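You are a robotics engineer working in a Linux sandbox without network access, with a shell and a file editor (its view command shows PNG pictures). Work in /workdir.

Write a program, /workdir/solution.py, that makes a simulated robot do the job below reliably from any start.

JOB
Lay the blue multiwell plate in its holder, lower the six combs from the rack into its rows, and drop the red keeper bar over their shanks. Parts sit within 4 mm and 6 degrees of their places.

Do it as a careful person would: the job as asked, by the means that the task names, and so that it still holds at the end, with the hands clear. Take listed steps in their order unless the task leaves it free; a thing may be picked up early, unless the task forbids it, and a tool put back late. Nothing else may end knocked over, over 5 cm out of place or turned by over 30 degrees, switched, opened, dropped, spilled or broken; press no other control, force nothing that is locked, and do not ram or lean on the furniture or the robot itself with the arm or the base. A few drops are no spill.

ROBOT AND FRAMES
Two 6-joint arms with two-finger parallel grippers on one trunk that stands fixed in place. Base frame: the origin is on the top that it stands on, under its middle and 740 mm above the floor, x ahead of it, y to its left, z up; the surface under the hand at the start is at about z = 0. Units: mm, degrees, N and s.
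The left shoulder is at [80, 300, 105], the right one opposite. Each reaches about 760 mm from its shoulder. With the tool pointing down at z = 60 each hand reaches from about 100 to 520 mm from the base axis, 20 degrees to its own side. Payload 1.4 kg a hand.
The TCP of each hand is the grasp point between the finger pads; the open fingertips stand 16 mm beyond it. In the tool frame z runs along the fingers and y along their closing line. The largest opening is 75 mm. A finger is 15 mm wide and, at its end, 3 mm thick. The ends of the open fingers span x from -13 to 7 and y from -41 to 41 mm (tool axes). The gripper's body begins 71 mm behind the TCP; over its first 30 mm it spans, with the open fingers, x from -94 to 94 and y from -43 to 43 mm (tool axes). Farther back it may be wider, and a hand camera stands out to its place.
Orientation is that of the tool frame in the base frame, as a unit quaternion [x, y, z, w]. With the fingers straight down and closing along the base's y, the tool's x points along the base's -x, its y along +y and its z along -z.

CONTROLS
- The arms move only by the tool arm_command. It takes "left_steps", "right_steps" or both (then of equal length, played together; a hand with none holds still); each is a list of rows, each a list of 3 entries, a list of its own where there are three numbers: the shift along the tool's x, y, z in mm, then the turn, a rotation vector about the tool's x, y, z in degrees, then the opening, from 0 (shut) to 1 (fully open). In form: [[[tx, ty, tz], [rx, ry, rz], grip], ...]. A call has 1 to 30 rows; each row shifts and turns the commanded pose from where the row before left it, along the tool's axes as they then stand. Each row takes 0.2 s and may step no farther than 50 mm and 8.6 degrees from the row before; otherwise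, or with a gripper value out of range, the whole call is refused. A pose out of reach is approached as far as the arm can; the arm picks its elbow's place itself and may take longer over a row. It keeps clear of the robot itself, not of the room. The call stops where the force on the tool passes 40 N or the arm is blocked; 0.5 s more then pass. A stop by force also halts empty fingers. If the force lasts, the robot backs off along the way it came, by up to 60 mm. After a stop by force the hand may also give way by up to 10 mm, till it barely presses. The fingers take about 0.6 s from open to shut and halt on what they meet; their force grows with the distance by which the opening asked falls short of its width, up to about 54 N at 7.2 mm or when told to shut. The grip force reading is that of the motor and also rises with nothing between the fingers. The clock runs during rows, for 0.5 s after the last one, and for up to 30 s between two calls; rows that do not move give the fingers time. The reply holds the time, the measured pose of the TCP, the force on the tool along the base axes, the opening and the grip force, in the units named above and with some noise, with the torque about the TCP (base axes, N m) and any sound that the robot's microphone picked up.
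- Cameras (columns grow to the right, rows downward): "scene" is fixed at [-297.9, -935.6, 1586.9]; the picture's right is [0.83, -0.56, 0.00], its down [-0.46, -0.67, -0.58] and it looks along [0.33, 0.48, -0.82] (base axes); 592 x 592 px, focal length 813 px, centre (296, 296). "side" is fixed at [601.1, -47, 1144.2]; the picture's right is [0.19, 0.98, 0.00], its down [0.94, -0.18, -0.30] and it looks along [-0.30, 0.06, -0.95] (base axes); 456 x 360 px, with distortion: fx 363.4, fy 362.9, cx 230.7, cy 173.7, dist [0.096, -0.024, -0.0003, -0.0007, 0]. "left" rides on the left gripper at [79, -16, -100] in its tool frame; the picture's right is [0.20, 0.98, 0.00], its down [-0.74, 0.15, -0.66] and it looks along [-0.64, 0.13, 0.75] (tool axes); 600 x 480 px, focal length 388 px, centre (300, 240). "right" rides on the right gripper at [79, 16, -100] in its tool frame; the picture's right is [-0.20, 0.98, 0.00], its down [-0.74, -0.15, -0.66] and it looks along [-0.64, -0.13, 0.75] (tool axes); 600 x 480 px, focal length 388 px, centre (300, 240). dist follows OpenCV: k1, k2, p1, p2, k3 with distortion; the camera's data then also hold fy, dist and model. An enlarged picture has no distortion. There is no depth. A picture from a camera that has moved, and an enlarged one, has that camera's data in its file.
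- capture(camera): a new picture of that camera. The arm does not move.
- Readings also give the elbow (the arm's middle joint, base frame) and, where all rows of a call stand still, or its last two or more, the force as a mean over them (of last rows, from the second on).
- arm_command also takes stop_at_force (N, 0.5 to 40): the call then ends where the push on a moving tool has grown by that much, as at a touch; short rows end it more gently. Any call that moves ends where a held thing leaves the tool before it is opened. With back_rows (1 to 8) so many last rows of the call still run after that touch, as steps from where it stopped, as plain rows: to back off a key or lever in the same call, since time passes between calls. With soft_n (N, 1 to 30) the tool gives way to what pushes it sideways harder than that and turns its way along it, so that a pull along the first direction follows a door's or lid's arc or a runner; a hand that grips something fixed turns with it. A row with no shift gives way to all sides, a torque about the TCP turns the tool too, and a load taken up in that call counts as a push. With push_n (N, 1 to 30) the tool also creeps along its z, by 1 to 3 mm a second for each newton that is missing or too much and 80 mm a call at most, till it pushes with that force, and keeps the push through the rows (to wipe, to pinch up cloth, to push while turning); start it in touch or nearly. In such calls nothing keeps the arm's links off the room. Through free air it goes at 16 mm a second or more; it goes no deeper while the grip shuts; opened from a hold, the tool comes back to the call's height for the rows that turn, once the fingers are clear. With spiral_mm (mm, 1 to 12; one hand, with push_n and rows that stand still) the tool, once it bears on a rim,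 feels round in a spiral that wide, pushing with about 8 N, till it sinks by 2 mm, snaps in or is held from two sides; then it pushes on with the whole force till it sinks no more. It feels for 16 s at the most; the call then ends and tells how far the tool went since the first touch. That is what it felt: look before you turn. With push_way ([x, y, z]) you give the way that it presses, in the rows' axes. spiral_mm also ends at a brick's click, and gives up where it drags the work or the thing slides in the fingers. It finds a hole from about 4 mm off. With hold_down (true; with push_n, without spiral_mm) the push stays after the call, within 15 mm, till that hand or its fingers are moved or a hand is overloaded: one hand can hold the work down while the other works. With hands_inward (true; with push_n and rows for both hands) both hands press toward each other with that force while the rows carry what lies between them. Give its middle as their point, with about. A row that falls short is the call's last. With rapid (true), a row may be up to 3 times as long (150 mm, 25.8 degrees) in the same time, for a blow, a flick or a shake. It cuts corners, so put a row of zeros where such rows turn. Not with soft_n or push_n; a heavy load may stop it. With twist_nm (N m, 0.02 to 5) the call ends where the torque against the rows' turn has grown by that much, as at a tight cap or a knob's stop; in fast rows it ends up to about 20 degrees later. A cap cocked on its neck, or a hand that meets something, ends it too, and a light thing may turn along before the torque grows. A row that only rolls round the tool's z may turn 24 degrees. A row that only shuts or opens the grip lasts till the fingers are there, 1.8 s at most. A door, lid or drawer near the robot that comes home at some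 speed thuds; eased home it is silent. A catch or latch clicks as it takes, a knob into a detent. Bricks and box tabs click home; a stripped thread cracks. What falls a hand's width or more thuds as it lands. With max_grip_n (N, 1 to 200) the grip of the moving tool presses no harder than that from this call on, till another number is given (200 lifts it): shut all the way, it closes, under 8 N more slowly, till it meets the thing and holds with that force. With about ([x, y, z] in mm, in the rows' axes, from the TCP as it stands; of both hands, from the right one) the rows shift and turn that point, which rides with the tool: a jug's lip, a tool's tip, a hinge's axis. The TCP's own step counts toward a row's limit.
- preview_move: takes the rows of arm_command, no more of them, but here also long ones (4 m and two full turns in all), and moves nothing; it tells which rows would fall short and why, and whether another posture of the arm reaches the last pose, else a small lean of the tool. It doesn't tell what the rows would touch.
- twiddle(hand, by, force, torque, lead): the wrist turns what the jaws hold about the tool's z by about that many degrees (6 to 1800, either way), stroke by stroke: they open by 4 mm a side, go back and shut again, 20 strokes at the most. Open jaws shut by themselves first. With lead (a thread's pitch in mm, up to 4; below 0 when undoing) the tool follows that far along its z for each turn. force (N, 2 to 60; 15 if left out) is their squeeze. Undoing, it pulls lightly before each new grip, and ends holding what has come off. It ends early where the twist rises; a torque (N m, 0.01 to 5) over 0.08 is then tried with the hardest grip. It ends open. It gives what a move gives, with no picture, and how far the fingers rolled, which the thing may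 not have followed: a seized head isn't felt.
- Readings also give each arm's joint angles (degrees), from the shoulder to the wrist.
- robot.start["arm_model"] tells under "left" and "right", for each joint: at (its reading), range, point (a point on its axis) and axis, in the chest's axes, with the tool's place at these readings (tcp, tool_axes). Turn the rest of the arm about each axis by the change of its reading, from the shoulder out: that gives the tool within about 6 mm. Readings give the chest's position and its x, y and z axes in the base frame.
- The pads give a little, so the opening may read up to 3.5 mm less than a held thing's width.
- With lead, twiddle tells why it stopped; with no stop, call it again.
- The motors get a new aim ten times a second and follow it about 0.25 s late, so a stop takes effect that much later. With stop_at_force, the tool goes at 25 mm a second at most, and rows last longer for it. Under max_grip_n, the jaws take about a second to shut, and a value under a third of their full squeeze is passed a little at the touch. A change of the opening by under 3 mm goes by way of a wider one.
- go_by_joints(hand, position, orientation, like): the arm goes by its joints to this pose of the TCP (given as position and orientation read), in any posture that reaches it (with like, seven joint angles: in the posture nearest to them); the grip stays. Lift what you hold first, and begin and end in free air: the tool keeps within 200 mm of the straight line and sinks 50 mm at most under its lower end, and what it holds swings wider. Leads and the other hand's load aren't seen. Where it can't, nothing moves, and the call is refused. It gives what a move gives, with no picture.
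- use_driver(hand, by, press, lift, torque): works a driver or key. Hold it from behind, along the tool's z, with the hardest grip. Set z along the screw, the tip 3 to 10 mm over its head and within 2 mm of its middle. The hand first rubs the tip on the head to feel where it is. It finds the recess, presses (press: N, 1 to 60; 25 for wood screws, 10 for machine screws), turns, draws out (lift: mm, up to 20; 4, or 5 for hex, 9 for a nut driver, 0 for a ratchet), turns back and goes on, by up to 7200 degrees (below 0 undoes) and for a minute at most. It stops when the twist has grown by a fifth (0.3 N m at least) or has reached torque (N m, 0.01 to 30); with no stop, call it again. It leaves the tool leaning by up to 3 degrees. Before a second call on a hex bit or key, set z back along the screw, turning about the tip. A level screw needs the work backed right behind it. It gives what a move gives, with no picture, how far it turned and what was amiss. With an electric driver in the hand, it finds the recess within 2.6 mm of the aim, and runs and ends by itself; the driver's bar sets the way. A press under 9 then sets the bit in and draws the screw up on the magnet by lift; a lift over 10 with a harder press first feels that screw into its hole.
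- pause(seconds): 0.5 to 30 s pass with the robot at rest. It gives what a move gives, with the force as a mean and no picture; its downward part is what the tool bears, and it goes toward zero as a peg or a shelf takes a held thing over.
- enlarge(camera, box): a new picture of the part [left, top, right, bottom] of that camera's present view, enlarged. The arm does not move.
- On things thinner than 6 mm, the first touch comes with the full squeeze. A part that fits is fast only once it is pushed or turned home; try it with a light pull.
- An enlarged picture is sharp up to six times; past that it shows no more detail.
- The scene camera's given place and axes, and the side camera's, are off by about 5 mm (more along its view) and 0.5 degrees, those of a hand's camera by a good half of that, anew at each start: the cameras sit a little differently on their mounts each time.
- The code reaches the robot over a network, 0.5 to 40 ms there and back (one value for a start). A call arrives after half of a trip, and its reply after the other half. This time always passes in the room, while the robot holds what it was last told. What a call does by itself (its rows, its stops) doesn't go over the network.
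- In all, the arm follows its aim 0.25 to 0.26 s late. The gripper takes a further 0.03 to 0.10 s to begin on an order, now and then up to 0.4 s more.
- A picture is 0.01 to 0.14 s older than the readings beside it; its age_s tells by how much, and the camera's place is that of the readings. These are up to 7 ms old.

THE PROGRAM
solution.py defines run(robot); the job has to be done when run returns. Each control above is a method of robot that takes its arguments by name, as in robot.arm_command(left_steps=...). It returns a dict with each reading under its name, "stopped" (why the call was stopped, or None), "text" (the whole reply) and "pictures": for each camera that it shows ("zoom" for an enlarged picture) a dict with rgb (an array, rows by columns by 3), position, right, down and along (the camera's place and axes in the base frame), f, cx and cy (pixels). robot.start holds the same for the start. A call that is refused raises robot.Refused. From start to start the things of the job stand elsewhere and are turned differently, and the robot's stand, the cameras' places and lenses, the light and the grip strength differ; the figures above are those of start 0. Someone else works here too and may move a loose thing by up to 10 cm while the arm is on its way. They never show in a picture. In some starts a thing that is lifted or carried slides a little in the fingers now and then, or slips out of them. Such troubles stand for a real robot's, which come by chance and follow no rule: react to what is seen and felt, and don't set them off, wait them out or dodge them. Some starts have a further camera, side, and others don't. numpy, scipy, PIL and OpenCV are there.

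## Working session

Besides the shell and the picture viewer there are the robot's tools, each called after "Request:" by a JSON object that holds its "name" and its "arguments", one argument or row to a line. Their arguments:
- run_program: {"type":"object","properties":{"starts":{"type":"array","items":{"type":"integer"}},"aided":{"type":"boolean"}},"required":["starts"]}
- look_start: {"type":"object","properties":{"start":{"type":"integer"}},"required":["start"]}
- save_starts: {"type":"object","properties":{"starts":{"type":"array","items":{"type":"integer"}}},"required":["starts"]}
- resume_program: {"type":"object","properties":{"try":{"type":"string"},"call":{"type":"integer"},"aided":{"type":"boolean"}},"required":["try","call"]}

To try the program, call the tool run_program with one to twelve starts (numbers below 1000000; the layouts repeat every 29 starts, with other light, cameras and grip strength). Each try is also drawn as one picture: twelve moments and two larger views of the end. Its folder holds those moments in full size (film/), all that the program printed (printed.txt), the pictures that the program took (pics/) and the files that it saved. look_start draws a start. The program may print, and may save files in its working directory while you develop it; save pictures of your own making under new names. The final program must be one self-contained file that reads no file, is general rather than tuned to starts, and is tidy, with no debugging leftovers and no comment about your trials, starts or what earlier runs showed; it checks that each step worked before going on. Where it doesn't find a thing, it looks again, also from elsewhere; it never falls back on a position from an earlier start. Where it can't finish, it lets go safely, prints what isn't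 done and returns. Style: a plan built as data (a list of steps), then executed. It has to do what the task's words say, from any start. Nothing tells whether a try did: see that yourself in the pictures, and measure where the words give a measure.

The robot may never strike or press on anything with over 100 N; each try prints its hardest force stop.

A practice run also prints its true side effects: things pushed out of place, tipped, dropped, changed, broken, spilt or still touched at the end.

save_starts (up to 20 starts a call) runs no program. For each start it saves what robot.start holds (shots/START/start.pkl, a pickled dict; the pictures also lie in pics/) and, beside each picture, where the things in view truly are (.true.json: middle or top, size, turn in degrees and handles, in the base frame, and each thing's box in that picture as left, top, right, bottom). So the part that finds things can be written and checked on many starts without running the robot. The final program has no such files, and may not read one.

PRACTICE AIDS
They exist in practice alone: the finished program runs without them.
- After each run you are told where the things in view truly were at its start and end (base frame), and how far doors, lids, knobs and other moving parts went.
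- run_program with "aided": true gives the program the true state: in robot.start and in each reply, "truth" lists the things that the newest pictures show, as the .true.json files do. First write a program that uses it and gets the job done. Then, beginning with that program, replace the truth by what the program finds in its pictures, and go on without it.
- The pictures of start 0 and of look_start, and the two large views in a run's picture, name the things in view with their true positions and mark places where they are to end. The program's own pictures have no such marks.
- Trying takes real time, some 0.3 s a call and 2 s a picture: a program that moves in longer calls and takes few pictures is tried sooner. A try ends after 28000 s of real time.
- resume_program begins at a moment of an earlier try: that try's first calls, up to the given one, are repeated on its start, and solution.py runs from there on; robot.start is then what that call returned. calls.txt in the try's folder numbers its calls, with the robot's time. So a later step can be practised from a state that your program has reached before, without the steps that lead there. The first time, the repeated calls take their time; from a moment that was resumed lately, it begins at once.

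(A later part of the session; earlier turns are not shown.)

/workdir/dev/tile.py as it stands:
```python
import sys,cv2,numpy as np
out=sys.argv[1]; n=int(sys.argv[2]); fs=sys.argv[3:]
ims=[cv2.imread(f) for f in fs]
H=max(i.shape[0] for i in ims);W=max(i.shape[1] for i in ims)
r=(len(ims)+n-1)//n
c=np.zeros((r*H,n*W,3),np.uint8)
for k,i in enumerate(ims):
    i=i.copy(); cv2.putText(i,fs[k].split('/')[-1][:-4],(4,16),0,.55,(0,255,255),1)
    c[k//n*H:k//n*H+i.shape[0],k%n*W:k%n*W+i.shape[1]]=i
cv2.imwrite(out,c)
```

Request:
{"name": "run_program", "arguments": {
  "starts": [0,2,3,4,5,6,7,8,10,11],
  "aided": true
}}

```text
start 0: the program ran to its end; ended at 55 s after 55 calls; force stops 0; side effects: load plate is still touched; picture: runs/013_start0/film.png
truly, at the start (base frame, mm): blue multiwell plate middle [284.0, -337.0, 44.0], turned -52.0 degrees; slim pipette comb middle [426.0, 188.0, 81.0], turned 2.0 degrees; slim pipette comb middle [424.0, 230.0, 81.0], turned 2.0 degrees; slim pipette comb middle [422.0, 272.0, 81.0], turned 2.0 degrees; slim pipette comb middle [421.0, 314.0, 81.0], turned 2.0 degrees; slim pipette comb middle [419.0, 356.0, 81.0], turned 2.0 degrees; slim pipette comb middle [417.0, 398.0, 81.0], turned 2.0 degrees; keeper bar middle [235.0, -504.0, 7.0], turned 66.0 degrees; six-row rack middle [422.0, 291.0, 23.0], turned 2.0 degrees; rest block middle [284.0, -337.0, 17.0], turned -52.0 degrees; tube case middle [638.0, -447.0, 43.0], turned -89.0 degrees; plate case middle [638.0, 403.0, 43.0], turned -91.0 degrees; leaflet middle [645.0, 13.0, 142.0], turned -88.0 degrees
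truly, at the end (base frame, mm): blue multiwell plate middle [313.0, -28.0, 101.0], turned -90.0 degrees; slim pipette comb middle [426.0, 188.0, 81.0], turned 2.0 degrees; slim pipette comb middle [424.0, 230.0, 81.0], turned 2.0 degrees; slim pipette comb middle [422.0, 272.0, 81.0], turned 2.0 degrees; slim pipette comb middle [421.0, 314.0, 81.0], turned 2.0 degrees; slim pipette comb middle [419.0, 356.0, 81.0], turned 2.0 degrees; slim pipette comb middle [417.0, 398.0, 81.0], turned 2.0 degrees; keeper bar middle [235.0, -504.0, 7.0], turned 66.0 degrees; leaflet middle [645.0, 13.0, 142.0], turned -88.0 degrees; rest block middle [284.0, -337.0, 17.0], turned -52.0 degrees; six-row rack middle [422.0, 291.0, 23.0], turned 2.0 degrees
!!!!! Trouble in step 2 at call 55: the plate won't go down into its place

start 2: the program ran to its end; ended at 31 s after 23 calls; force stops 0; side effects: load plate is still touched; picture: runs/013_start2/film.png
truly, at the start (base frame, mm): blue multiwell plate middle [297.0, -258.0, 44.0], turned -110.0 degrees; slim pipette comb middle [335.0, 192.0, 81.0], turned -25.0 degrees; slim pipette comb middle [353.0, 230.0, 81.0], turned -25.0 degrees; slim pipette comb middle [371.0, 269.0, 81.0], turned -25.0 degrees; slim pipette comb middle [388.0, 307.0, 81.0], turned -25.0 degrees; slim pipette comb middle [406.0, 345.0, 81.0], turned -25.0 degrees; slim pipette comb middle [424.0, 383.0, 81.0], turned -25.0 degrees; keeper bar middle [375.0, -457.0, 7.0], turned 36.0 degrees; rest block middle [297.0, -258.0, 17.0], turned -110.0 degrees; six-row rack middle [379.0, 286.0, 23.0], turned -25.0 degrees; tube case middle [638.0, -447.0, 43.0], turned -89.0 degrees; leaflet middle [642.0, 0.0, 142.0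], turned -89.0 degrees; plate case middle [638.0, 403.0, 43.0], turned -91.0 degrees
truly, at the end (base frame, mm): blue multiwell plate middle [297.0, -276.0, 108.0], turned -111.0 degrees; slim pipette comb middle [335.0, 192.0, 81.0], turned -25.0 degrees; slim pipette comb middle [353.0, 230.0, 81.0], turned -25.0 degrees; slim pipette comb middle [371.0, 269.0, 81.0], turned -25.0 degrees; slim pipette comb middle [388.0, 307.0, 81.0], turned -25.0 degrees; slim pipette comb middle [406.0, 345.0, 81.0], turned -25.0 degrees; slim pipette comb middle [424.0, 383.0, 81.0], turned -25.0 degrees; keeper bar middle [375.0, -457.0, 7.0], turned 36.0 degrees; rest block middle [297.0, -258.0, 17.0], turned -110.0 degrees; six-row rack middle [379.0, 286.0, 23.0], turned -25.0 degrees; tube case middle [638.0, -447.0, 43.0], turned -89.0 degrees; leaflet middle [642.0, 0.0, 142.0], turned -89.0 degrees
!!!!! Trouble in step 2 at call 23: the right hand can't reach a pose on its way

start 3: the program ran to its end; ended at 149 s after 119 calls; force stops 0; side effects: load comb is still touched; picture: runs/013_start3/film.png
truly, at the start (base frame, mm): blue multiwell plate middle [348.0, -333.0, 44.0], turned -101.0 degrees; slim pipette comb middle [310.0, 139.0, 81.0], turned 5.0 degrees; slim pipette comb middle [306.0, 181.0, 81.0], turned 5.0 degrees; slim pipette comb middle [302.0, 219.0, 81.0], turned 5.0 degrees; slim pipette comb middle [298.0, 265.0, 81.0], turned 5.0 degrees; slim pipette comb middle [294.0, 306.0, 81.0], turned 5.0 degrees; slim pipette comb middle [290.0, 348.0, 81.0], turned 5.0 degrees; keeper bar middle [332.0, -527.0, 7.0], turned -35.0 degrees; six-row rack middle [300.0, 242.0, 23.0], turned 5.0 degrees; rest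 block middle [348.0, -333.0, 17.0], turned -101.0 degrees; leaflet middle [576.0, -140.0, 142.0], turned -90.0 degrees; tube case middle [588.0, -497.0, 43.0], turned -88.0 degrees; plate case middle [588.0, 353.0, 43.0], turned -91.0 degrees
truly, at the end (base frame, mm): blue multiwell plate middle [257.0, -73.0, 86.0], turned -90.0 degrees; slim pipette comb middle [334.0, -73.0, 79.0], turned -90.0 degrees; slim pipette comb middle [304.0, -72.0, 79.0], turned -90.0 degrees; slim pipette comb middle [302.0, 219.0, 81.0], turned 5.0 degrees; slim pipette comb middle [251.0, -85.0, 191.0], turned -85.0 degrees; slim pipette comb middle [294.0, 306.0, 81.0], turned 5.0 degrees; slim pipette comb middle [290.0, 348.0, 81.0], turned 5.0 degrees; keeper bar middle [332.0, -527.0, 7.0], turned -35.0 degrees; rest block middle [348.0, -333.0, 17.0], turned -101.0 degrees; leaflet middle [576.0, -140.0, 142.0], turned -90.0 degrees; six-row rack middle [300.0, 242.0, 23.0], turned 5.0 degrees
!!!!! Trouble in step 5 at call 119: the comb 3 isn't to be seen over the holder

start 4: the program ran to its end; ended at 56 s after 54 calls; force stops 0; side effects: load plate is still touched; picture: runs/013_start4/film.png
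truly, at the start (base frame, mm): blue multiwell plate middle [330.0, -283.0, 44.0], turned -94.0 degrees; slim pipette comb middle [314.0, 226.0, 81.0], turned 12.0 degrees; slim pipette comb middle [305.0, 268.0, 81.0], turned 12.0 degrees; slim pipette comb middle [297.0, 309.0, 81.0], turned 12.0 degrees; slim pipette comb middle [287.0, 350.0, 81.0], turned 12.0 degrees; slim pipette comb middle [278.0, 391.0, 81.0], turned 12.0 degrees; slim pipette comb middle [269.0, 432.0, 81.0], turned 12.0 degrees; keeper bar middle [475.0, -382.0, 7.0], turned -8.0 degrees; rest block middle [330.0, -283.0, 17.0], turned -94.0 degrees; six-row rack middle [292.0, 327.0, 23.0], turned 12.0 degrees; plate case middle [638.0, 403.0, 43.0], turned -91.0 degrees; tube case middle [638.0, -447.0, 43.0], turned -89.0 degrees; leaflet middle [581.0, -34.0, 142.0], turned -88.0 degrees
truly, at the end (base frame, mm): blue multiwell plate middle [311.0, -25.0, 103.0], turned -90.0 degrees; slim pipette comb middle [314.0, 226.0, 81.0], turned 12.0 degrees; slim pipette comb middle [305.0, 268.0, 81.0], turned 12.0 degrees; slim pipette comb middle [297.0, 309.0, 81.0], turned 12.0 degrees; slim pipette comb middle [287.0, 350.0, 81.0], turned 12.0 degrees; slim pipette comb middle [278.0, 391.0, 81.0], turned 12.0 degrees; slim pipette comb middle [269.0, 432.0, 81.0], turned 12.0 degrees; keeper bar middle [475.0, -382.0, 7.0], turned -8.0 degrees; leaflet middle [581.0, -34.0, 142.0], turned -88.0 degrees; rest block middle [330.0, -283.0, 17.0], turned -94.0 degrees; six-row rack middle [292.0, 327.0, 23.0], turned 12.0 degrees
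!!!!! Trouble in step 2 at call 54: the plate won't go down into its place

start 5: the program ran to its end; ended at 209 s after 175 calls; force stops 0; side effects: none; picture: runs/013_start5/film.png
truly, at the start (base frame, mm): blue multiwell plate middle [308.0, -291.0, 44.0], turned -128.0 degrees; slim pipette comb middle [345.0, 169.0, 81.0], turned -15.0 degrees; slim pipette comb middle [355.0, 210.0, 81.0], turned -15.0 degrees; slim pipette comb middle [366.0, 251.0, 81.0], turned -15.0 degrees; slim pipette comb middle [377.0, 291.0, 81.0], turned -15.0 degrees; slim pipette comb middle [387.0, 332.0, 81.0], turned -15.0 degrees; slim pipette comb middle [398.0, 372.0, 81.0], turned -15.0 degrees; keeper bar middle [321.0, -471.0, 7.0], turned -86.0 degrees; six-row rack middle [371.0, 269.0, 23.0], turned -15.0 degrees; rest block middle [308.0, -291.0, 17.0], turned -128.0 degrees; tube case middle [638.0, -447.0, 43.0], turned -89.0 degrees; leaflet middle [641.0, -94.0, 142.0], turned -91.0 degrees; plate case middle [638.0, 403.0, 43.0], turned -91.0 degrees
truly, at the end (base frame, mm): blue multiwell plate middle [309.0, -23.0, 86.0], turned -90.0 degrees; slim pipette comb middle [385.0, -23.0, 79.0], turned -90.0 degrees; slim pipette comb middle [355.0, -23.0, 79.0], turned -90.0 degrees; slim pipette comb middle [325.0, -23.0, 79.0], turned -90.0 degrees; slim pipette comb middle [295.0, -23.0, 79.0], turned -90.0 degrees; slim pipette comb middle [387.0, 332.0, 81.0], turned -15.0 degrees; slim pipette comb middle [398.0, 373.0, 81.0], turned -15.0 degrees; keeper bar middle [321.0, -471.0, 7.0], turned -86.0 degrees; six-row rack middle [371.0, 269.0, 23.0], turned -15.0 degrees; plate case middle [638.0, 403.0, 43.0],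 turned -91.0 degrees; rest block middle [308.0, -291.0, 17.0], turned -128.0 degrees
!!!!! Trouble in step 7 at call 175: the comb 5 isn't where it was

start 6: the program ran to its end; ended at 258 s after 202 calls; force stops 0; side effects: none; picture: runs/013_start6/film.png
truly, at the start (base frame, mm): blue multiwell plate middle [251.0, -346.0, 44.0], turned -73.0 degrees; slim pipette comb middle [313.0, 134.0, 81.0], turned -16.0 degrees; slim pipette comb middle [325.0, 174.0, 81.0], turned -16.0 degrees; slim pipette comb middle [335.0, 211.0, 81.0], turned -16.0 degrees; slim pipette comb middle [348.0, 255.0, 81.0], turned -16.0 degrees; slim pipette comb middle [359.0, 295.0, 81.0], turned -16.0 degrees; slim pipette comb middle [371.0, 336.0, 81.0], turned -16.0 degrees; keeper bar middle [289.0, -554.0, 7.0], turned -155.0 degrees; six-row rack middle [342.0, 233.0, 23.0], turned -16.0 degrees; rest block middle [251.0, -346.0, 17.0], turned -73.0 degrees; leaflet middle [585.0, -75.0, 142.0], turned -93.0 degrees; tube case middle [588.0, -497.0, 43.0], turned -89.0 degrees; plate case middle [588.0, 353.0, 43.0], turned -91.0 degrees
truly, at the end (base frame, mm): blue multiwell plate middle [257.0, -73.0, 86.0], turned -90.0 degrees; slim pipette comb middle [334.0, -74.0, 79.0], turned -90.0 degrees; slim pipette comb middle [304.0, -73.0, 79.0], turned -90.0 degrees; slim pipette comb middle [335.0, 211.0, 81.0], turned -16.0 degrees; slim pipette comb middle [274.0, -73.0, 79.0], turned -90.0 degrees; slim pipette comb middle [243.0, -74.0, 79.0], turned -90.0 degrees; slim pipette comb middle [212.0, -73.0, 79.0], turned -89.0 degrees; keeper bar middle [289.0, -554.0, 7.0], turned -155.0 degrees; six-row rack middle [342.0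, 233.0, 23.0], turned -16.0 degrees; rest block middle [251.0, -346.0, 17.0], turned -73.0 degrees; plate case middle [588.0, 353.0, 43.0], turned -91.0 degrees
!!!!! Trouble in step 8 at call 202: the comb 6 isn't where it was

start 7: the program ran to its end; ended at 54 s after 52 calls; force stops 0; side effects: load plate is still touched; picture: runs/013_start7/film.png
truly, at the start (base frame, mm): blue multiwell plate middle [300.0, -374.0, 44.0], turned -94.0 degrees; slim pipette comb middle [367.0, 136.0, 81.0], turned 16.0 degrees; slim pipette comb middle [356.0, 176.0, 81.0], turned 16.0 degrees; slim pipette comb middle [344.0, 217.0, 81.0], turned 16.0 degrees; slim pipette comb middle [333.0, 257.0, 81.0], turned 16.0 degrees; slim pipette comb middle [322.0, 298.0, 81.0], turned 16.0 degrees; slim pipette comb middle [310.0, 338.0, 81.0], turned 16.0 degrees; keeper bar middle [329.0, -543.0, 7.0], turned 103.0 degrees; six-row rack middle [339.0, 235.0, 23.0], turned 16.0 degrees; rest block middle [300.0, -374.0, 17.0], turned -94.0 degrees; plate case middle [588.0, 353.0, 43.0], turned -91.0 degrees; tube case middle [588.0, -497.0, 43.0], turned -88.0 degrees; leaflet middle [595.0, -58.0, 142.0], turned -90.0 degrees
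truly, at the end (base frame, mm): blue multiwell plate middle [281.0, -71.0, 109.0], turned -90.0 degrees; slim pipette comb middle [367.0, 136.0, 81.0], turned 16.0 degrees; slim pipette comb middle [356.0, 176.0, 81.0], turned 16.0 degrees; slim pipette comb middle [344.0, 217.0, 81.0], turned 16.0 degrees; slim pipette comb middle [333.0, 257.0, 81.0], turned 16.0 degrees; slim pipette comb middle [322.0, 298.0, 81.0], turned 16.0 degrees; slim pipette comb middle [310.0, 338.0, 81.0], turned 16.0 degrees; keeper bar middle [329.0, -543.0, 7.0], turned 103.0 degrees; leaflet middle [595.0, -58.0, 142.0], turned -90.0 degrees; rest block middle [300.0, -374.0, 17.0], turned -94.0 degrees; six-row rack middle [339.0, 235.0, 23.0], turned 16.0 degrees
!!!!! Trouble in step 2 at call 52: the plate won't go down into its place

start 8: the program ran to its end; ended at 267 s after 215 calls; force stops 0; side effects: none; picture: runs/013_start8/film.png
truly, at the start (base frame, mm): blue multiwell plate middle [339.0, -284.0, 44.0], turned -100.0 degrees; slim pipette comb middle [398.0, 186.0, 81.0], turned 0.0 degrees; slim pipette comb middle [398.0, 228.0, 81.0], turned 0.0 degrees; slim pipette comb middle [399.0, 270.0, 81.0], turned 0.0 degrees; slim pipette comb middle [399.0, 312.0, 81.0], turned 0.0 degrees; slim pipette comb middle [399.0, 354.0, 81.0], turned 0.0 degrees; slim pipette comb middle [400.0, 396.0, 81.0], turned 0.0 degrees; keeper bar middle [445.0, -477.0, 7.0], turned -41.0 degrees; rest block middle [339.0, -284.0, 17.0], turned -100.0 degrees; six-row rack middle [399.0, 289.0, 23.0], turned 0.0 degrees; leaflet middle [586.0, -71.0, 142.0], turned -95.0 degrees; tube case middle [638.0, -447.0, 43.0], turned -89.0 degrees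; plate case middle [638.0, 403.0, 43.0], turned -91.0 degrees
truly, at the end (base frame, mm): blue multiwell plate middle [309.0, -23.0, 86.0], turned -90.0 degrees; slim pipette comb middle [385.0, -24.0, 79.0], turned -90.0 degrees; slim pipette comb middle [355.0, -24.0, 79.0], turned -90.0 degrees; slim pipette comb middle [324.0, -24.0, 79.0], turned -90.0 degrees; slim pipette comb middle [398.0, 308.0, 81.0], turned 0.0 degrees; slim pipette comb middle [295.0, -23.0, 79.0], turned -90.0 degrees; slim pipette comb middle [263.0, -22.0, 79.0], turned -90.0 degrees; keeper bar middle [445.0, -477.0, 7.0], turned -41.0 degrees; six-row rack middle [399.0, 289.0, 23.0], turned 0.0 degrees; rest block middle [339.0, -284.0, 17.0], turned -100.0 degrees; plate case middle [638.0, 403.0, 43.0], turned -91.0 degrees; leaflet middle [586.0, -71.0, 142.0], turned -95.0 degrees
!!!!! Trouble in step 8 at call 215: the comb 6 isn't where it was

start 10: the program ran to its end; ended at 163 s after 146 calls; force stops 0; side effects: none; picture: runs/013_start10/film.png
truly, at the start (base frame, mm): blue multiwell plate middle [301.0, -364.0, 44.0], turned -102.0 degrees; slim pipette comb middle [243.0, 178.0, 81.0], turned -22.0 degrees; slim pipette comb middle [260.0, 216.0, 81.0], turned -22.0 degrees; slim pipette comb middle [274.0, 256.0, 81.0], turned -22.0 degrees; slim pipette comb middle [288.0, 291.0, 81.0], turned -22.0 degrees; slim pipette comb middle [305.0, 331.0, 81.0], turned -22.0 degrees; slim pipette comb middle [322.0, 372.0, 81.0], turned -22.0 degrees; keeper bar middle [333.0, -550.0, 7.0], turned -48.0 degrees; rest block middle [301.0, -364.0, 17.0], turned -102.0 degrees; six-row rack middle [282.0, 273.0, 23.0], turned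 -22.0 degrees; plate case middle [588.0, 353.0, 43.0], turned -92.0 degrees; leaflet middle [553.0, -111.0, 142.0], turned -97.0 degrees; tube case middle [588.0, -497.0, 43.0], turned -89.0 degrees
truly, at the end (base frame, mm): blue multiwell plate middle [259.0, -73.0, 86.0], turned -90.0 degrees; slim pipette comb middle [336.0, -73.0, 79.0], turned -90.0 degrees; slim pipette comb middle [306.0, -73.0, 79.0], turned -90.0 degrees; slim pipette comb middle [275.0, 255.0, 81.0], turned -22.0 degrees; slim pipette comb middle [290.0, 294.0, 81.0], turned -22.0 degrees; slim pipette comb middle [305.0, 331.0, 81.0], turned -22.0 degrees; slim pipette comb middle [322.0, 373.0, 81.0], turned -22.0 degrees; keeper bar middle [333.0, -550.0, 7.0], turned -48.0 degrees; six-row rack middle [282.0, 273.0, 23.0], turned -22.0 degrees; rest block middle [301.0, -364.0, 17.0], turned -102.0 degrees; plate case middle [588.0, 353.0, 43.0], turned -92.0 degrees
!!!!! Trouble in step 5 at call 146: the left arm was stopped: stopped in row 11 (left hand): the held thing left the tool; the commanded pose is now the measured one

start 11: the program ran to its end; ended at 285 s after 223 calls; force stops 0; side effects: none; picture: runs/013_start11/film.png
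truly, at the start (base frame, mm): blue multiwell plate middle [303.0, -363.0, 44.0], turned -72.0 degrees; slim pipette comb middle [382.0, 157.0, 81.0], turned 4.0 degrees; slim pipette comb middle [378.0, 199.0, 81.0], turned 4.0 degrees; slim pipette comb middle [375.0, 241.0, 81.0], turned 4.0 degrees; slim pipette comb middle [372.0, 283.0, 81.0], turned 4.0 degrees; slim pipette comb middle [369.0, 325.0, 81.0], turned 4.0 degrees; slim pipette comb middle [365.0, 367.0, 81.0], turned 4.0 degrees; keeper bar middle [444.0, -514.0, 7.0], turned -85.0 degrees; six-row rack middle [374.0, 260.0, 23.0], turned 4.0 degrees; rest block middle [303.0, -363.0, 17.0], turned -72.0 degrees; tube case middle [638.0, -447.0, 43.0], turned -89.0 degrees; plate case middle [638.0, 403.0, 43.0], turned -92.0 degrees; leaflet middle [617.0, -40.0, 142.0], turned -83.0 degrees
truly, at the end (base frame, mm): blue multiwell plate middle [309.0, -23.0, 86.0], turned -90.0 degrees; slim pipette comb middle [385.0, -24.0, 79.0], turned -90.0 degrees; slim pipette comb middle [356.0, -23.0, 79.0], turned -90.0 degrees; slim pipette comb middle [325.0, -24.0, 79.0], turned -90.0 degrees; slim pipette comb middle [295.0, -23.0, 79.0], turned -90.0 degrees; slim pipette comb middle [264.0, -24.0, 79.0], turned -90.0 degrees; slim pipette comb middle [234.0, -23.0, 79.0], turned -90.0 degrees; keeper bar middle [446.0, -590.0, 7.0], turned -86.0 degrees; rest block middle [303.0, -363.0, 17.0], turned -72.0 degrees; tube case middle [638.0, -447.0, 43.0], turned -89.0 degrees; six-row rack middle [374.0, 260.0, 23.0], turned 4.0 degrees
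!!!!! Trouble in step 9 at call 223: the keeper bar isn't where it was
```

```bash
cd /workdir; awk '/step 2/,0' runs/013_start0/debug.txt | cut -c1-150 | grep -v 'error' | head -62; awk '/step 2/,0' runs/013_start2/debug.txt | cut -c1-150 | grep -v 'error'
```

```text
===== step 2 lay the plate in its holder (after call 10)
   seek plate in 011_zoom: 416/0.76 [257.0 -346.9 34.0 | -0.8 0.5 -51.9] off [-73.  -16.9  -1.    0.2   0.9  38.1] 0.7s
 12 t=16.6 l at [157.9 132.9 225.3] miss [-0.3  0.2 -0.8  0.7  0.1  0.5] gap 75.0 F [-1.2, -0.2, -1.0]  
 13 t=19.7 r at [ 266.4 -341.1  159.6] miss [ 0.6 -1.   2.2 -0.4 -0.1 -0.2] gap 75.0 F [0.4, 0.9, -0.4]  
 14 t=20.9 r at [ 266.3 -341.   129.3] miss [ 0.5 -1.   1.9  0.3 -0.5 -0. ] gap 25.0 F [-0.7, -1.1, 0.5]  
   seek plate in 015_right: 257/0.75 [266.2 -339.5 36.4 | -1.2 -0.7 -51.9] off [ 9.6  7.7  1.4 -1.3  0.5  0. ] 0.6s
   fit 015_right: plate 258/0.75 | cam [12.6 13.2  0.1 -0.   0.   0.1]
      plate [269.1 -334.0 35.0 | -0.0 -0.0 -51.8] truth off [-14.9   3.    0.5] yaw 0.2 tilt 0
 16 t=23.0 r at [ 279.  -326.6   80. ] miss [ 0.8  0.2  2.6  0.3 -0.4  0.1] gap 25.0 F [0.4, 0.0, 0.0]  
   seek plate in 017_right: 208/0.77 [268.7 -334.1 35.1 | -0.1 -0.1 -51.8] off [-0.4 -0.1  0.  -0.1  0.  -0.1] 0.4s
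   fit 017_right: plate 208/0.77 | cam [-0.2  0.4  0.  -0.   0.  -0.1]
      plate [268.9 -333.7 35.0 | -0.0 -0.0 -51.8] truth off [-15.1   3.3   0.5] yaw 0.2 tilt 0
 18 t=24.4 r at [ 279.  -326.3   79.9] miss [ 1.   0.2  2.5  0.4 -0.4  0.2] gap 25.0 F [-0.1, -0.3, 0.3]  
 19 t=25.7 r at [ 278.7 -325.8   59.2] miss [ 0.6  0.7  1.7  0.3 -0.2  0.2] gap 25.0 F [0.6, -0.1, 0.8]  
 20 t=26.6 r at [ 278.  -326.1   58.2] miss [-0.1  0.3  0.7  0.1  0.  -0.3] gap 25.0 F [0.2, -1.3, 1.3]  
 21 t=28.1 r at [ 278.  -326.5   58. ] miss [-0.1 -0.1  0.5  0.  -0.  -0.3] gap 20.3 F [-0.5, -1.1, 1.2]  
 22 t=30.0 r at [ 278.2 -327.   133.2] miss [ 0.2 -0.4  0.3 -0.  -0.3 -0. ] gap 20.3 F [-0.2, 0.7, -2.5]  
   fit 023_right: plate 170/0.71 | cam 
      plate [268.7 -334.5 109.8 | 0.2 -0.2 -51.9] truth off [-16.4   2.5  -0.7] yaw 0.1 tilt 1
 24 t=33.3 r at [309.5 -28.6 138.3] miss [ 1.1  0.4  5.2  0.8 -0.3 -0. ] gap 20.3 F [-1.4, -1.9, -1.8]  
   fit 025_right: plate 185/0.76 | cam 
      plate [298.3 -28.2 112.2 | 3.5 0.7 -90.7] truth off [-20.2   1.7   3.7] yaw 0.3 tilt 4
   fit 026_left: holder 189/0.73 | cam [ 0.1 -2.6 -1.7  0.1 -0.5  0.4]
   seek plate in 026_left: 91/0.87 [305.7 -37.4 108.7 | 3.5 -0.3 -91.4] off [ 7.4 -9.2 -3.5 -0.9  0.1 -0.7] 0.3s
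   fit 026_left: plate 78/0.77 | cam 
      plate [300.1 -30.1 114.7 | 3.3 1.1 -90.7] truth off [-18.5  -0.3   6.2] yaw 0.3 tilt 4
   fit 025_right: holder 0/0.00 | cam [0. 0. 0. 0. 0. 0.]
   fit 026_left: holder 177/0.68, plate 80/0.79 | cam [-0.1  0.6 -0.7 -0.1 -0.1 -0.1]
   fit 025_right: holder 0/0.00, plate 185/0.76 | cam [-0.9  0.7 -0.6 -0.6 -0.8 -0.3]
      plate [300.6 -31.1 115.5 | 4.1 0.5 -91.0] truth off [-18.1  -1.1   7. ] yaw 0.0 tilt 4
 27 t=35.1 r at [308.7 -27.5 125.4] miss [-0.4  1.6  6.1  0.8 -0.9  0. ] gap 20.3 F [0.2, 0.5, -1.5]  
 28 t=36.0 r at [309.1 -28.9 119.1] miss [ 0.   0.3 -0.1 -0.2  0.2 -0.1] gap 20.3 F [-0.2, -1.0, -0.5]  
   fit 029_right: plate 166/0.68 | cam 
      plate [296.4 -29.0 94.0 | 0.0 -0.0 -90.6] truth off [-17.6  -1.    7.5] yaw -0.6 tilt 1
   fit 030_left: holder 161/0.67 | cam [-0.3  0.5 -0.5 -0.1 -0.1 -0. ]
   seek plate in 030_left: 104/0.89 [300.2 -33.9 87.8 | -0.6 -1.0 -91.0] off [ 3.8 -4.8 -6.2 -1.   0.7 -0.3] 0.3s
   fit 030_left: plate 96/0.83 | cam 
      plate [296.9 -28.9 93.7 | 0.2 -0.1 -90.4] truth off [-17.2  -0.8   7.2] yaw -0.4 tilt 1
   fit 029_right: holder 23/1.00 | cam [-0.5 -0.6 -1.9 -0.4  0.7 -0.2]
   fit 030_left: holder 156/0.69, plate 97/0.84 | cam [ 0.1  0.1 -0.1 -0.   0.  -0. ]
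   fit 029_right: holder 11/0.41, plate 170/0.70 | cam [ 0.3 -0.3  0.2  0.3  0.1  0.2]
      plate [297.3 -28.6 93.5 | 0.4 0.1 -90.2] truth off [-16.8  -0.6   7. ] yaw -0.2 tilt 1
 31 t=37.6 r at [309.5 -29.1 119. ] miss [ 0.3 -0.1 -0.1 -0.1 -0.1  0.1] gap 20.3 F [-1.0, -1.3, -1.6]  
   fit 032_right: plate 176/0.72 | cam 
      plate [296.5 -29.3 93.7 | -0.1 0.0 -90.5] truth off [-16.5  -1.3   7.2] yaw -0.5 tilt 1
   fit 033_left: holder 162/0.68 | cam [-0.1  0.1 -0.2 -0.  -0.1 -0. ]
   seek plate in 033_left: 105/0.90 [299.5 -34.4 88.1 | -0.9 -1.0 -91.2] off [ 3.  -5.1 -5.6 -1.   0.7 -0.6] 0.3s
   fit 033_left: plate 96/0.83 | cam 
      plate [296.7 -29.5 93.6 | 0.1 -0.0 -90.5] truth off [-16.3  -1.4   7.1] yaw -0.5 tilt 1
   fit 032_right: holder 20/0.91 | cam [-0.6 -0.8 -2.  -0.5  0.8 -0.2]
   fit 033_left: holder 161/0.67, plate 96/0.83 | cam [ 0.1 -0.   0.   0.   0.   0. ]
   fit 032_right: holder 13/0.48, plate 175/0.72 | cam [ 0.5 -0.2  0.1  0.1  0.2  0. ]
      plate [296.9 -29.5 93.2 | 0.1 0.0 -90.5] truth off [-16.1  -1.5   6.7] yaw -0.5 tilt 1
 34 t=39.7 r at [308.6 -29.9 112.5] miss [-0.6 -0.9 11.4  0.3 -0.3  0.3] gap 20.4 F [1.3, 2.2, 6.3]  
 35 t=41.0 r at [309.8 -28.2 122.8] miss [ 0.6  0.8 -1.2  0.2 -0.2  0.2] gap 20.4 F [-1.2, -1.3, -1.7]  
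   fit 036_right: plate 181/0.75 | cam 
      plate [297.3 -28.8 98.1 | 0.5 -1.6 -90.6] truth off [-16.8  -0.6   6.5] yaw -0.6 tilt 3
   fit 037_left: holder 165/0.68 | cam [-0.1  0.1 -0.2  0.  -0.  -0. ]
   seek plate in 037_left: 102/0.88 [300.1 -34.1 92.1 | -0.3 -2.6 -91.3] off [ 2.9 -5.3 -6.  -1.   0.8 -0.8] 0.3s
   fit 037_left: plate 92/0.80 | cam 
      plate [297.1 -29.1 97.9 | 0.7 -1.6 -90.6] truth off [-17.   -0.8   6.4] yaw -0.6 tilt 3
   fit 036_right: holder 10/1.00 | cam [-0.1 -1.3 -1.3 -0.6  0.5 -0.4]
===== step 2 lay the plate in its holder (after call 10)
   seek plate in 011_zoom: 387/0.74 [291.3 -265.0 36.4 | -0.3 -0.3 -109.9] off [-38.7  65.    1.4  -0.2   0.4 -19.9] 0.7s
 12 t=18.3 l at [160.9 133.8 222.3] miss [-4.5 -1.8 -3.7  0.3  0.1  0.4] gap 74.9 F [-0.3, -0.1, 0.0]  
 13 t=20.8 r at [ 301.7 -267.3  158.7] miss [-1.1  1.   1.3 -0.  -0.1  0.5] gap 74.9 F [-0.8, 1.0, -1.5]  
 14 t=22.0 r at [ 301.5 -268.5  126.9] miss [-1.3 -0.1 -0.5 -0.  -0.4 -0.2] gap 24.8 F [-1.3, 0.1, -1.3]  
   seek plate in 015_right: 246/0.83 [287.9 -268.3 31.3 | -0.2 -0.1 -110.2] off [-4.  -3.9 -3.7 -0.   0.2 -0.3] 0.6s
   fit 015_right: plate 246/0.83 | cam [-3.4 -3.6 -0.1  0.  -0.  -0.3]
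      plate [288.4 -268.3 35.0 | 0.0 0.0 -110.2] truth off [ -8.6 -10.3   0.5] yaw -0.2 tilt 0
 16 t=24.1 r at [ 300.3 -272.4   79.3] miss [ 1.  -0.1  2.  -0.1 -0.2  0. ] gap 24.8 F [0.1, 0.3, 0.0]  
   seek plate in 017_right: 194/0.80 [288.0 -268.0 35.0 | -0.1 -0.1 -110.2] off [-0.4  0.4  0.  -0.   0.1 -0. ] 0.3s
   fit 017_right: plate 194/0.80 | cam [ 0.3  0.5  0.   0.   0.  -0. ]
      plate [288.6 -267.8 35.0 | 0.0 0.0 -110.2] truth off [-8.4 -9.8  0.5] yaw -0.2 tilt 0
 18 t=25.5 r at [ 300.3 -271.9   78.2] miss [ 0.8 -0.1  0.8 -0.1 -0.4  0.1] gap 24.8 F [-0.7, -0.4, 0.3]  
 19 t=26.9 r at [ 299.7 -272.    60. ] miss [ 0.2 -0.2  2.6  0.  -0.5  0.1] gap 24.8 F [0.3, 0.3, 0.2]  
 20 t=27.8 r at [ 299.6 -272.    57. ] miss [ 0.  -0.2 -0.4 -0.2 -0.   0.1] gap 24.8 F [-0.2, 0.0, 0.1]  
 21 t=29.4 r at [ 299.7 -272.2   56.7] miss [ 0.1 -0.4 -0.7 -0.   0.1  0. ] gap 20.5 F [0.2, 0.7, 0.0]  
 22 t=31.3 r at [ 298.2 -285.   125.8] miss [ -1.4 -12.8  -5.9  -4.    1.2  -0.1] gap 20.5 F [0.1, -0.9, -5.8]  
   fit 023_right: plate 24/0.11 | cam 
      plate [285.7 -282.6 101.5 | 5.1 -6.4 -111.7] truth off [-11.6  -5.3   2.9] yaw -0.7 tilt 20
   seek plate in 023_right: 164/0.74 [291.0 -285.1 99.0 | 18.7 -5.7 -111.3] off [  4.1  -2.5  -5.1  -8.  -16.6   0.5] 0.5s
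!!!!! Trouble in step 2 at call 23: the right hand can't reach a pose on its way
```

```bash
cd /workdir/runs; head -22 013_start0/debug.txt | cut -c1-170; python ../dev/tile.py ../v/a.png 2 013_start0/o_007_left.jpg 013_start0/o_030_left.jpg 013_start2/o_023_right_sp.jpg 013_start2/film/11*.png
```

```text
===== step 0 raise the hands (after call 0)
  1 t=2.7 l at [305.3 296.5 222. ] miss [ 0.3 -0.3 -3.  -0.1  0.5  0.1] gap 75.0 F [0.5, 0.1, 0.3]  
  2 t=5.0 l at [149.2 114.5 226.4] miss [-0.8 -0.5  0.4  0.1  0.3 -0.2] gap 75.0 F [0.1, 0.8, -0.2]  
  3 t=7.4 r at [ 396.8 -296.4  222.4] miss [-0.7  0.2 -2.6  0.2  0.9  0.1] gap 75.0 F [0.0, -0.7, -0.3]  
  4 t=9.9 r at [ 153.5 -204.6  225.9] miss [ 3.5  0.4 -0.1  0.3 -0.1 -0.1] gap 75.0 F [1.7, -1.0, 1.4]  
===== step 1 find the holder and the rack (after call 4)
   seek holder in 005_zoom: 267/0.85 [283.5 -31.3 71.7 | -0.2 0.8 -0.3] off [-6.5 13.7 -4.3 -0.2  0.8 -0.3] 0.6s
  6 t=11.6 l at [143.3 124.6 226.4] miss [ 0.7 -2.2  0.4 -0.1  0.2  0.2] gap 75.0 F [0.9, -0.1, 0.7]  
   fit 007_leftF: fingers 101/0.77 | cam [-2.8 -2.7  0.   0.  -0.2  0.1]
   seek holder in 007_left: 308/0.76 [301.4 -28.7 78.0 | 0.0 0.2 -3.0] off [19.5  5.2  2.   0.   0.2 -2.7] 0.5s
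   fit 007_left: holder 275/0.68 | cam [16.8  9.5  1.4 -0.1  0.4 -1. ]
      holder [292.7 -29.6 76.0 | -0.0 0.0 -0.9] 
      left error [  0.6   0.1   0.3  -0.    0.8   2.3 -10.9  -4.3]
  8 t=13.1 r at [ 149.3 -189.1  223.9] miss [-1.  -1.7 -2.1  0.1  0.3  0.3] gap 75.0 F [0.1, -0.5, -2.0]  
   fit 009_rightF: fingers 91/0.69 | cam [ 2.   0.9  0.1 -0.2 -0.   0.1]
   seek holder in 009_right: 327/0.80 [315.8 -23.3 80.8 | 1.8 1.5 -3.7] off [23.1  6.3  4.8  1.9  1.5 -2.8] 0.5s
   fit 009_right: holder 321/0.79 | cam [ 5.4 -0.4  1.7 -0.   0.3  0.2]
      holder [296.2 -29.1 76.0 | -0.0 0.0 -0.7] 
      right error [ 1.  -1.3  0.7  1.3  0.8 -2.8 -9.9 -1.5]
   seek rack in 010_zoom: 1264/0.90 [398.2 284.3 -8.8 | -0.3 0.7 2.0] off [53.2 14.3 -8.8 -0.3  0.7  2. ] 1.2s
===== step 2 lay the plate in its holder (after call 10)
   seek plate in 011_zoom: 416/0.76 [257.0 -346.9 34.0 | -0.8 0.5 -51.9] off [-73.  -16.9  -1.    0.2   0.9  38.1] 0.7s
```

View /workdir/v/a.png

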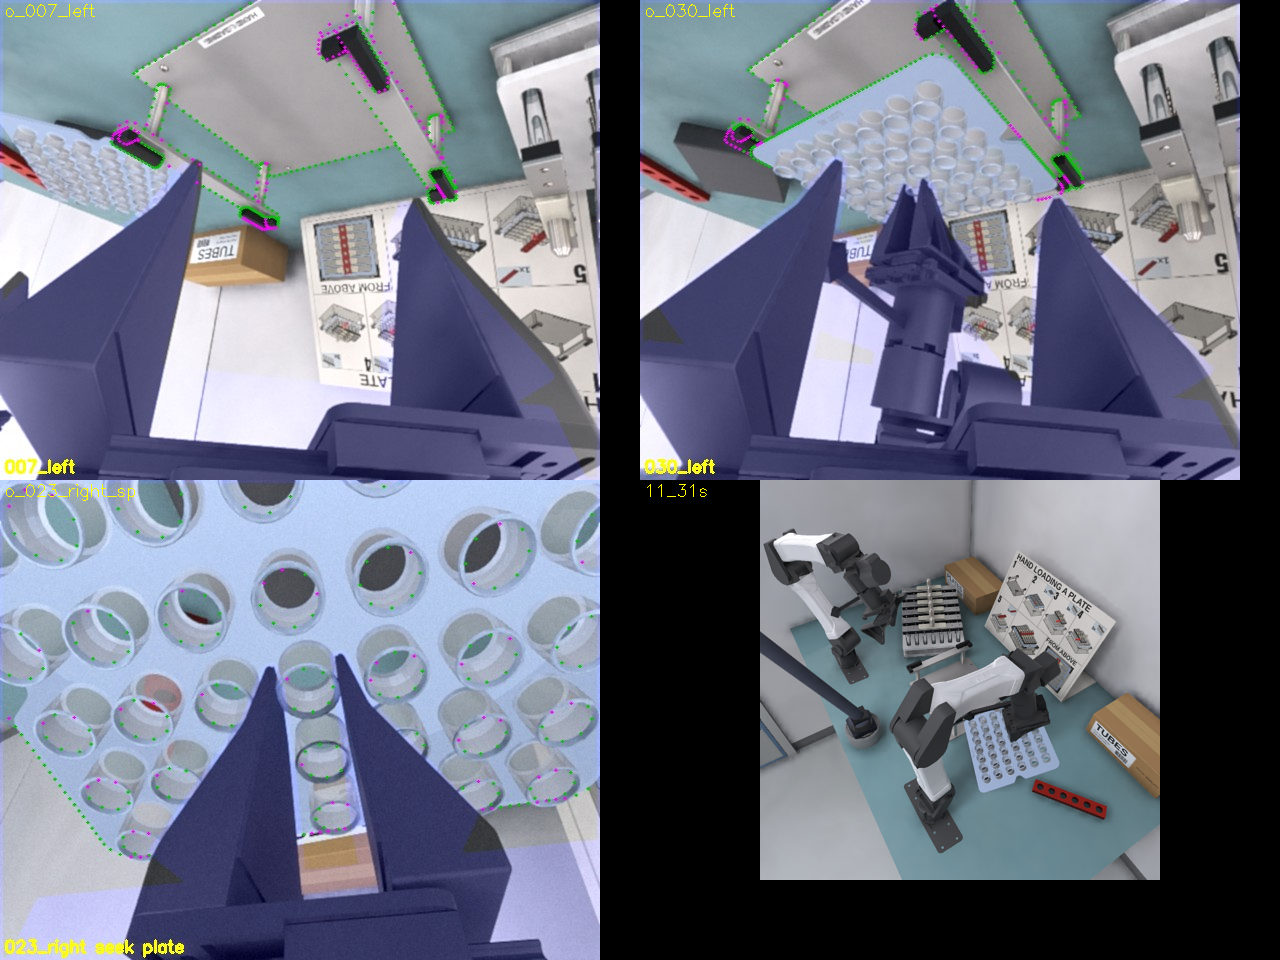

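```bash
cd /workdir; for s in 0 2 3 4 5 6 7 8 10 11; do echo "$s: $(grep -h 'fingers\|seek holder' runs/013_start$s/debug.txt | head -5 | sed 's/ *fit [0-9]*_//; s/ *seek holder in [0-9]*_//; s/\[.*off.*//' | tr '\n' ';')"; done; for s in 4 7; do echo start $s; awk '/step 2/,0' runs/013_start$s/debug.txt | cut -c1-150 | grep -v 'error' | awk '/ 2[0-9] t=|02[0-9]_|03[0-2]_|truth/' | sed -n '3,26p'; done
```

```text
0: zoom: 267/0.85 ;leftF: fingers 101/0.77 | cam [-2.8 -2.7  0.   0.  -0.2  0.1];left: 308/0.76 ;rightF: fingers 91/0.69 | cam [ 2.   0.9  0.1 -0.2 -0.   0.1];right: 327/0.80 ;
2: zoom: 162/0.70 ;leftF: fingers 98/0.75 | cam [-3.6  0.1  2.9  0.1 -0.2 -0. ];left: 315/0.79 ;rightF: fingers 98/0.75 | cam [-5.3 -3.9  6.6 -0.1 -0.1  0.2];right: 294/0.76 ;
3: zoom: 232/0.77 ;leftF: fingers 102/0.77 | cam [-0.1  0.6 -3.2 -0.2 -0.2  0.1];left: 353/0.89 ;rightF: fingers 102/0.77 | cam [ 2.8 -1.3 -1.9 -0.  -0.1  0.1];right: 292/0.80 ;
4: zoom: 234/0.76 ;leftF: fingers 101/0.77 | cam [-2.7  0.   0.9  0.1 -0.2 -0.1];left: 299/0.84 ;rightF: fingers 98/0.74 | cam [-1.3  3.4  3.8 -0.1 -0.1 -0. ];right: 341/0.85 ;
5: zoom: 363/0.82 ;leftF: fingers 108/0.82 | cam [ 3.2 -0.1  0.6  0.3 -0.1 -0.2];left: 344/0.85 ;rightF: fingers 97/0.73 | cam [ 0.7  0.7  3.3  0.  -0.  -0. ];right: 324/0.83 ;
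6: zoom: 265/0.87 ;leftF: fingers 103/0.78 | cam [ 3.7 -1.9 -2.9 -0.  -0.   0. ];left: 342/0.87 ;rightF: fingers 100/0.76 | cam [-0.7 -1.3 -2.4  0.1 -0.2  0. ];right: 282/0.84 ;
7: zoom: 166/0.94 ;leftF: fingers 100/0.76 | cam [ 1.3 -1.1  1.2  0.2 -0.2 -0.1];left: 331/0.86 ;rightF: fingers 90/0.68 | cam [ 3.5  0.9 -2.2 -0.1 -0.   0.1];right: 302/0.75 ;
8: zoom: 268/0.77 ;leftF: fingers 105/0.80 | cam [ 3.1 -2.4 -4.8 -0.1 -0.1  0.1];left: 356/0.89 ;rightF: fingers 106/0.80 | cam [ 1.1 -2.4 -0.1  0.  -0.1  0.1];right: 333/0.85 ;
10: zoom: 203/0.88 ;leftF: fingers 104/0.79 | cam [ 2.2  0.9 -0.3 -0.3 -0.2  0.1];left: 341/0.85 ;rightF: fingers 94/0.71 | cam [ 2.1 -0.6  2.1 -0.1 -0.1  0.1];right: 306/0.79 ;
11: zoom: 159/0.88 ;leftF: fingers 96/0.73 | cam [ 4.1 -3.1 -8.   0.2 -0.  -0.1];left: 306/0.78 ;rightF: fingers 102/0.78 | cam [ 0.9 -1.3  7.9 -0.1  0.1  0.1];right: 287/0.72 ;
start 4
 20 t=27.3 r at [ 342.6 -280.1   58.6] miss [-0.2 -0.2  1.3  0.2  0.1 -0.1] gap 23.9 F [0.9, 0.5, 0.6]  
 21 t=28.8 r at [ 342.4 -280.1   58.5] miss [-0.4 -0.1  1.2  0.3  0.1 -0. ] gap 20.3 F [1.0, 0.4, 1.1]  
 22 t=30.7 r at [ 343.5 -279.4  134.1] miss [ 1.2  0.6  0.6 -0.2 -0.1  0. ] gap 20.3 F [-1.1, 0.4, -2.3]  
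   fit 023_right: plate 158/0.70 | cam 
      plate [331.7 -278.4 110.7 | 0.1 -0.1 -94.4] truth off [ 0.6  4.6 -0.8] yaw -0.4 tilt 0
 24 t=33.8 r at [326.3 -17.  137.5] miss [-1.5 -1.3  4.4  0.7 -0.4 -0.1] gap 20.3 F [-1.7, -1.9, -1.7]  
   fit 025_right: plate 159/0.70 | cam 
      plate [314.9 -16.3 114.0 | 0.3 0.8 -90.5] truth off [-3.1  8.5  0.5] yaw -0.5 tilt 0
   fit 026_left: holder 215/0.84 | cam [-2.2  1.3 -1.  -0.1 -0.1 -0.3]
   seek plate in 026_left: 93/0.83 [329.4 -30.1 102.6 | -2.9 -2.1 -93.2] off [ 14.5 -13.7 -11.3  -2.8   3.3  -2.7] 0.3s
   fit 026_left: plate 69/0.69 | cam 
      plate [319.6 -15.0 117.1 | -0.3 0.8 -91.3] truth off [1.7 9.9 3.6] yaw -1.3 tilt 0
   fit 025_right: holder 0/0.00 | cam [0. 0. 0. 0. 0. 0.]
   fit 026_left: holder 226/0.85, plate 85/0.87 | cam [-0.4 -0.1 -0.5 -0.  -0.1  0. ]
   fit 025_right: holder 0/0.00, plate 157/0.69 | cam [-0.7 -0.2 -0.6  0.  -1.3  0.7]
      plate [321.4 -14.1 118.3 | 1.0 0.8 -90.6] truth off [ 3.2 10.7  4.8] yaw -0.6 tilt 0
 27 t=35.5 r at [328.6 -16.4 118.4] miss [ 0.9 -0.8  1.2  0.2 -0.5  0.1] gap 20.3 F [1.4, 0.8, -0.4]  
 28 t=36.5 r at [328.1 -16.7 119. ] miss [ 0.4 -1.1  1.7  0.2 -0.3 -0. ] gap 20.3 F [0.1, -0.7, -1.9]  
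   fit 029_right: plate 155/0.69 | cam 
      plate [316.4 -16.4 95.5 | 0.3 0.2 -90.4] truth off [ 2.4 11.6  5. ] yaw -0.4 tilt 1
   fit 030_left: holder 199/0.83 | cam [-0.1  0.  -0.3 -0.  -0.   0. ]
   seek plate in 030_left: 104/0.89 [319.2 -20.6 91.8 | -0.6 -0.5 -91.0] off [ 2.8 -4.3 -3.7 -0.7  0.9 -0.6] 0.3s
   fit 030_left: plate 93/0.82 | cam 
      plate [317.0 -16.6 96.1 | 0.2 0.3 -90.4] truth off [ 3.  11.4  5.6] yaw -0.4 tilt 1
start 7
 20 t=27.8 r at [ 294.3 -375.6   57.8] miss [ 0.2 -0.1  0.6 -0.2 -0.1  0.1] gap 24.8 F [0.5, -0.4, 0.6]  
 21 t=29.3 r at [ 294.2 -375.8   57.4] miss [ 0.1 -0.2  0.1 -0.1  0.   0. ] gap 20.4 F [-1.5, 1.3, 0.4]  
 22 t=31.2 r at [ 295.9 -376.   131.7] miss [ 1.8 -0.3 -0.7 -0.  -0.1 -0.1] gap 20.4 F [0.2, 0.9, -2.6]  
   fit 023_right: plate 175/0.71 | cam 
      plate [283.7 -375.8 108.7 | -0.1 0.2 -92.6] truth off [-17.3  -0.8  -0.8] yaw 1.4 tilt 0
 24 t=34.7 r at [271.  -72.  135.5] miss [ 1.2  1.   2.6  0.6 -0.6  0.1] gap 20.4 F [-0.9, -1.5, -2.3]  
   fit 025_right: plate 173/0.70 | cam 
      plate [259.4 -72.0 112.4 | 0.7 0.6 -90.0] truth off [-22.7  -1.1  -0.1] yaw 1.0 tilt 1
   fit 026_left: holder 238/0.86 | cam [ 0.3  3.  -0.   0.   0.1 -0.4]
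   seek plate in 026_left: 86/0.92 [278.6 -69.1 115.2 | 1.3 0.8 -91.2] off [19.2  3.   2.8  0.3 -0.6 -1.2] 0.3s
   fit 026_left: plate 8/0.08 | cam 
      plate [259.4 -72.0 112.4 | 0.7 0.6 -90.1] truth off [-22.7  -1.1  -0.1] yaw 0.9 tilt 1
   fit 025_right: holder 0/0.00 | cam [0. 0. 0. 0. 0. 0.]
   fit 026_left: holder 236/0.86, plate 18/0.18 | cam [ 0.  0. -0. -0.  0. -0.]
   fit 025_right: holder 0/0.00, plate 173/0.70 | cam [ 0.   1.2 -0.9  0.1 -0.  -0.1]
      plate [259.6 -70.8 111.5 | 0.8 0.6 -90.1] truth off [-22.6   0.1  -1. ] yaw 0.9 tilt 1
 27 t=36.3 r at [271.2 -71.7 122.1] miss [ 1.4  1.3  5.   0.5 -0.7  0. ] gap 20.4 F [0.1, -0.1, 0.0]  
 28 t=37.2 r at [269.9 -72.7 118.4] miss [ 0.2  0.3  1.3  0.5 -0.2 -0. ] gap 20.4 F [0.2, 0.2, -0.6]  
   fit 029_right: plate 165/0.67 | cam 
      plate [257.6 -72.6 95.3 | 0.1 0.4 -90.2] truth off [-22.5  -0.7  -1.2] yaw 0.8 tilt 0
   fit 030_left: holder 219/0.86 | cam [-0.   0.2 -0.1 -0.   0.  -0. ]
   seek plate in 030_left: 102/0.92 [278.0 -72.3 96.8 | -0.0 0.1 -91.6] off [20.4  0.3  1.4 -0.3  0.1 -1.4] 0.3s
   fit 030_left: plate 31/0.27 | cam 
      plate [257.6 -72.5 95.4 | 0.3 0.4 -90.5] truth off [-22.5  -0.5  -1.1] yaw 0.5 tilt 0
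```

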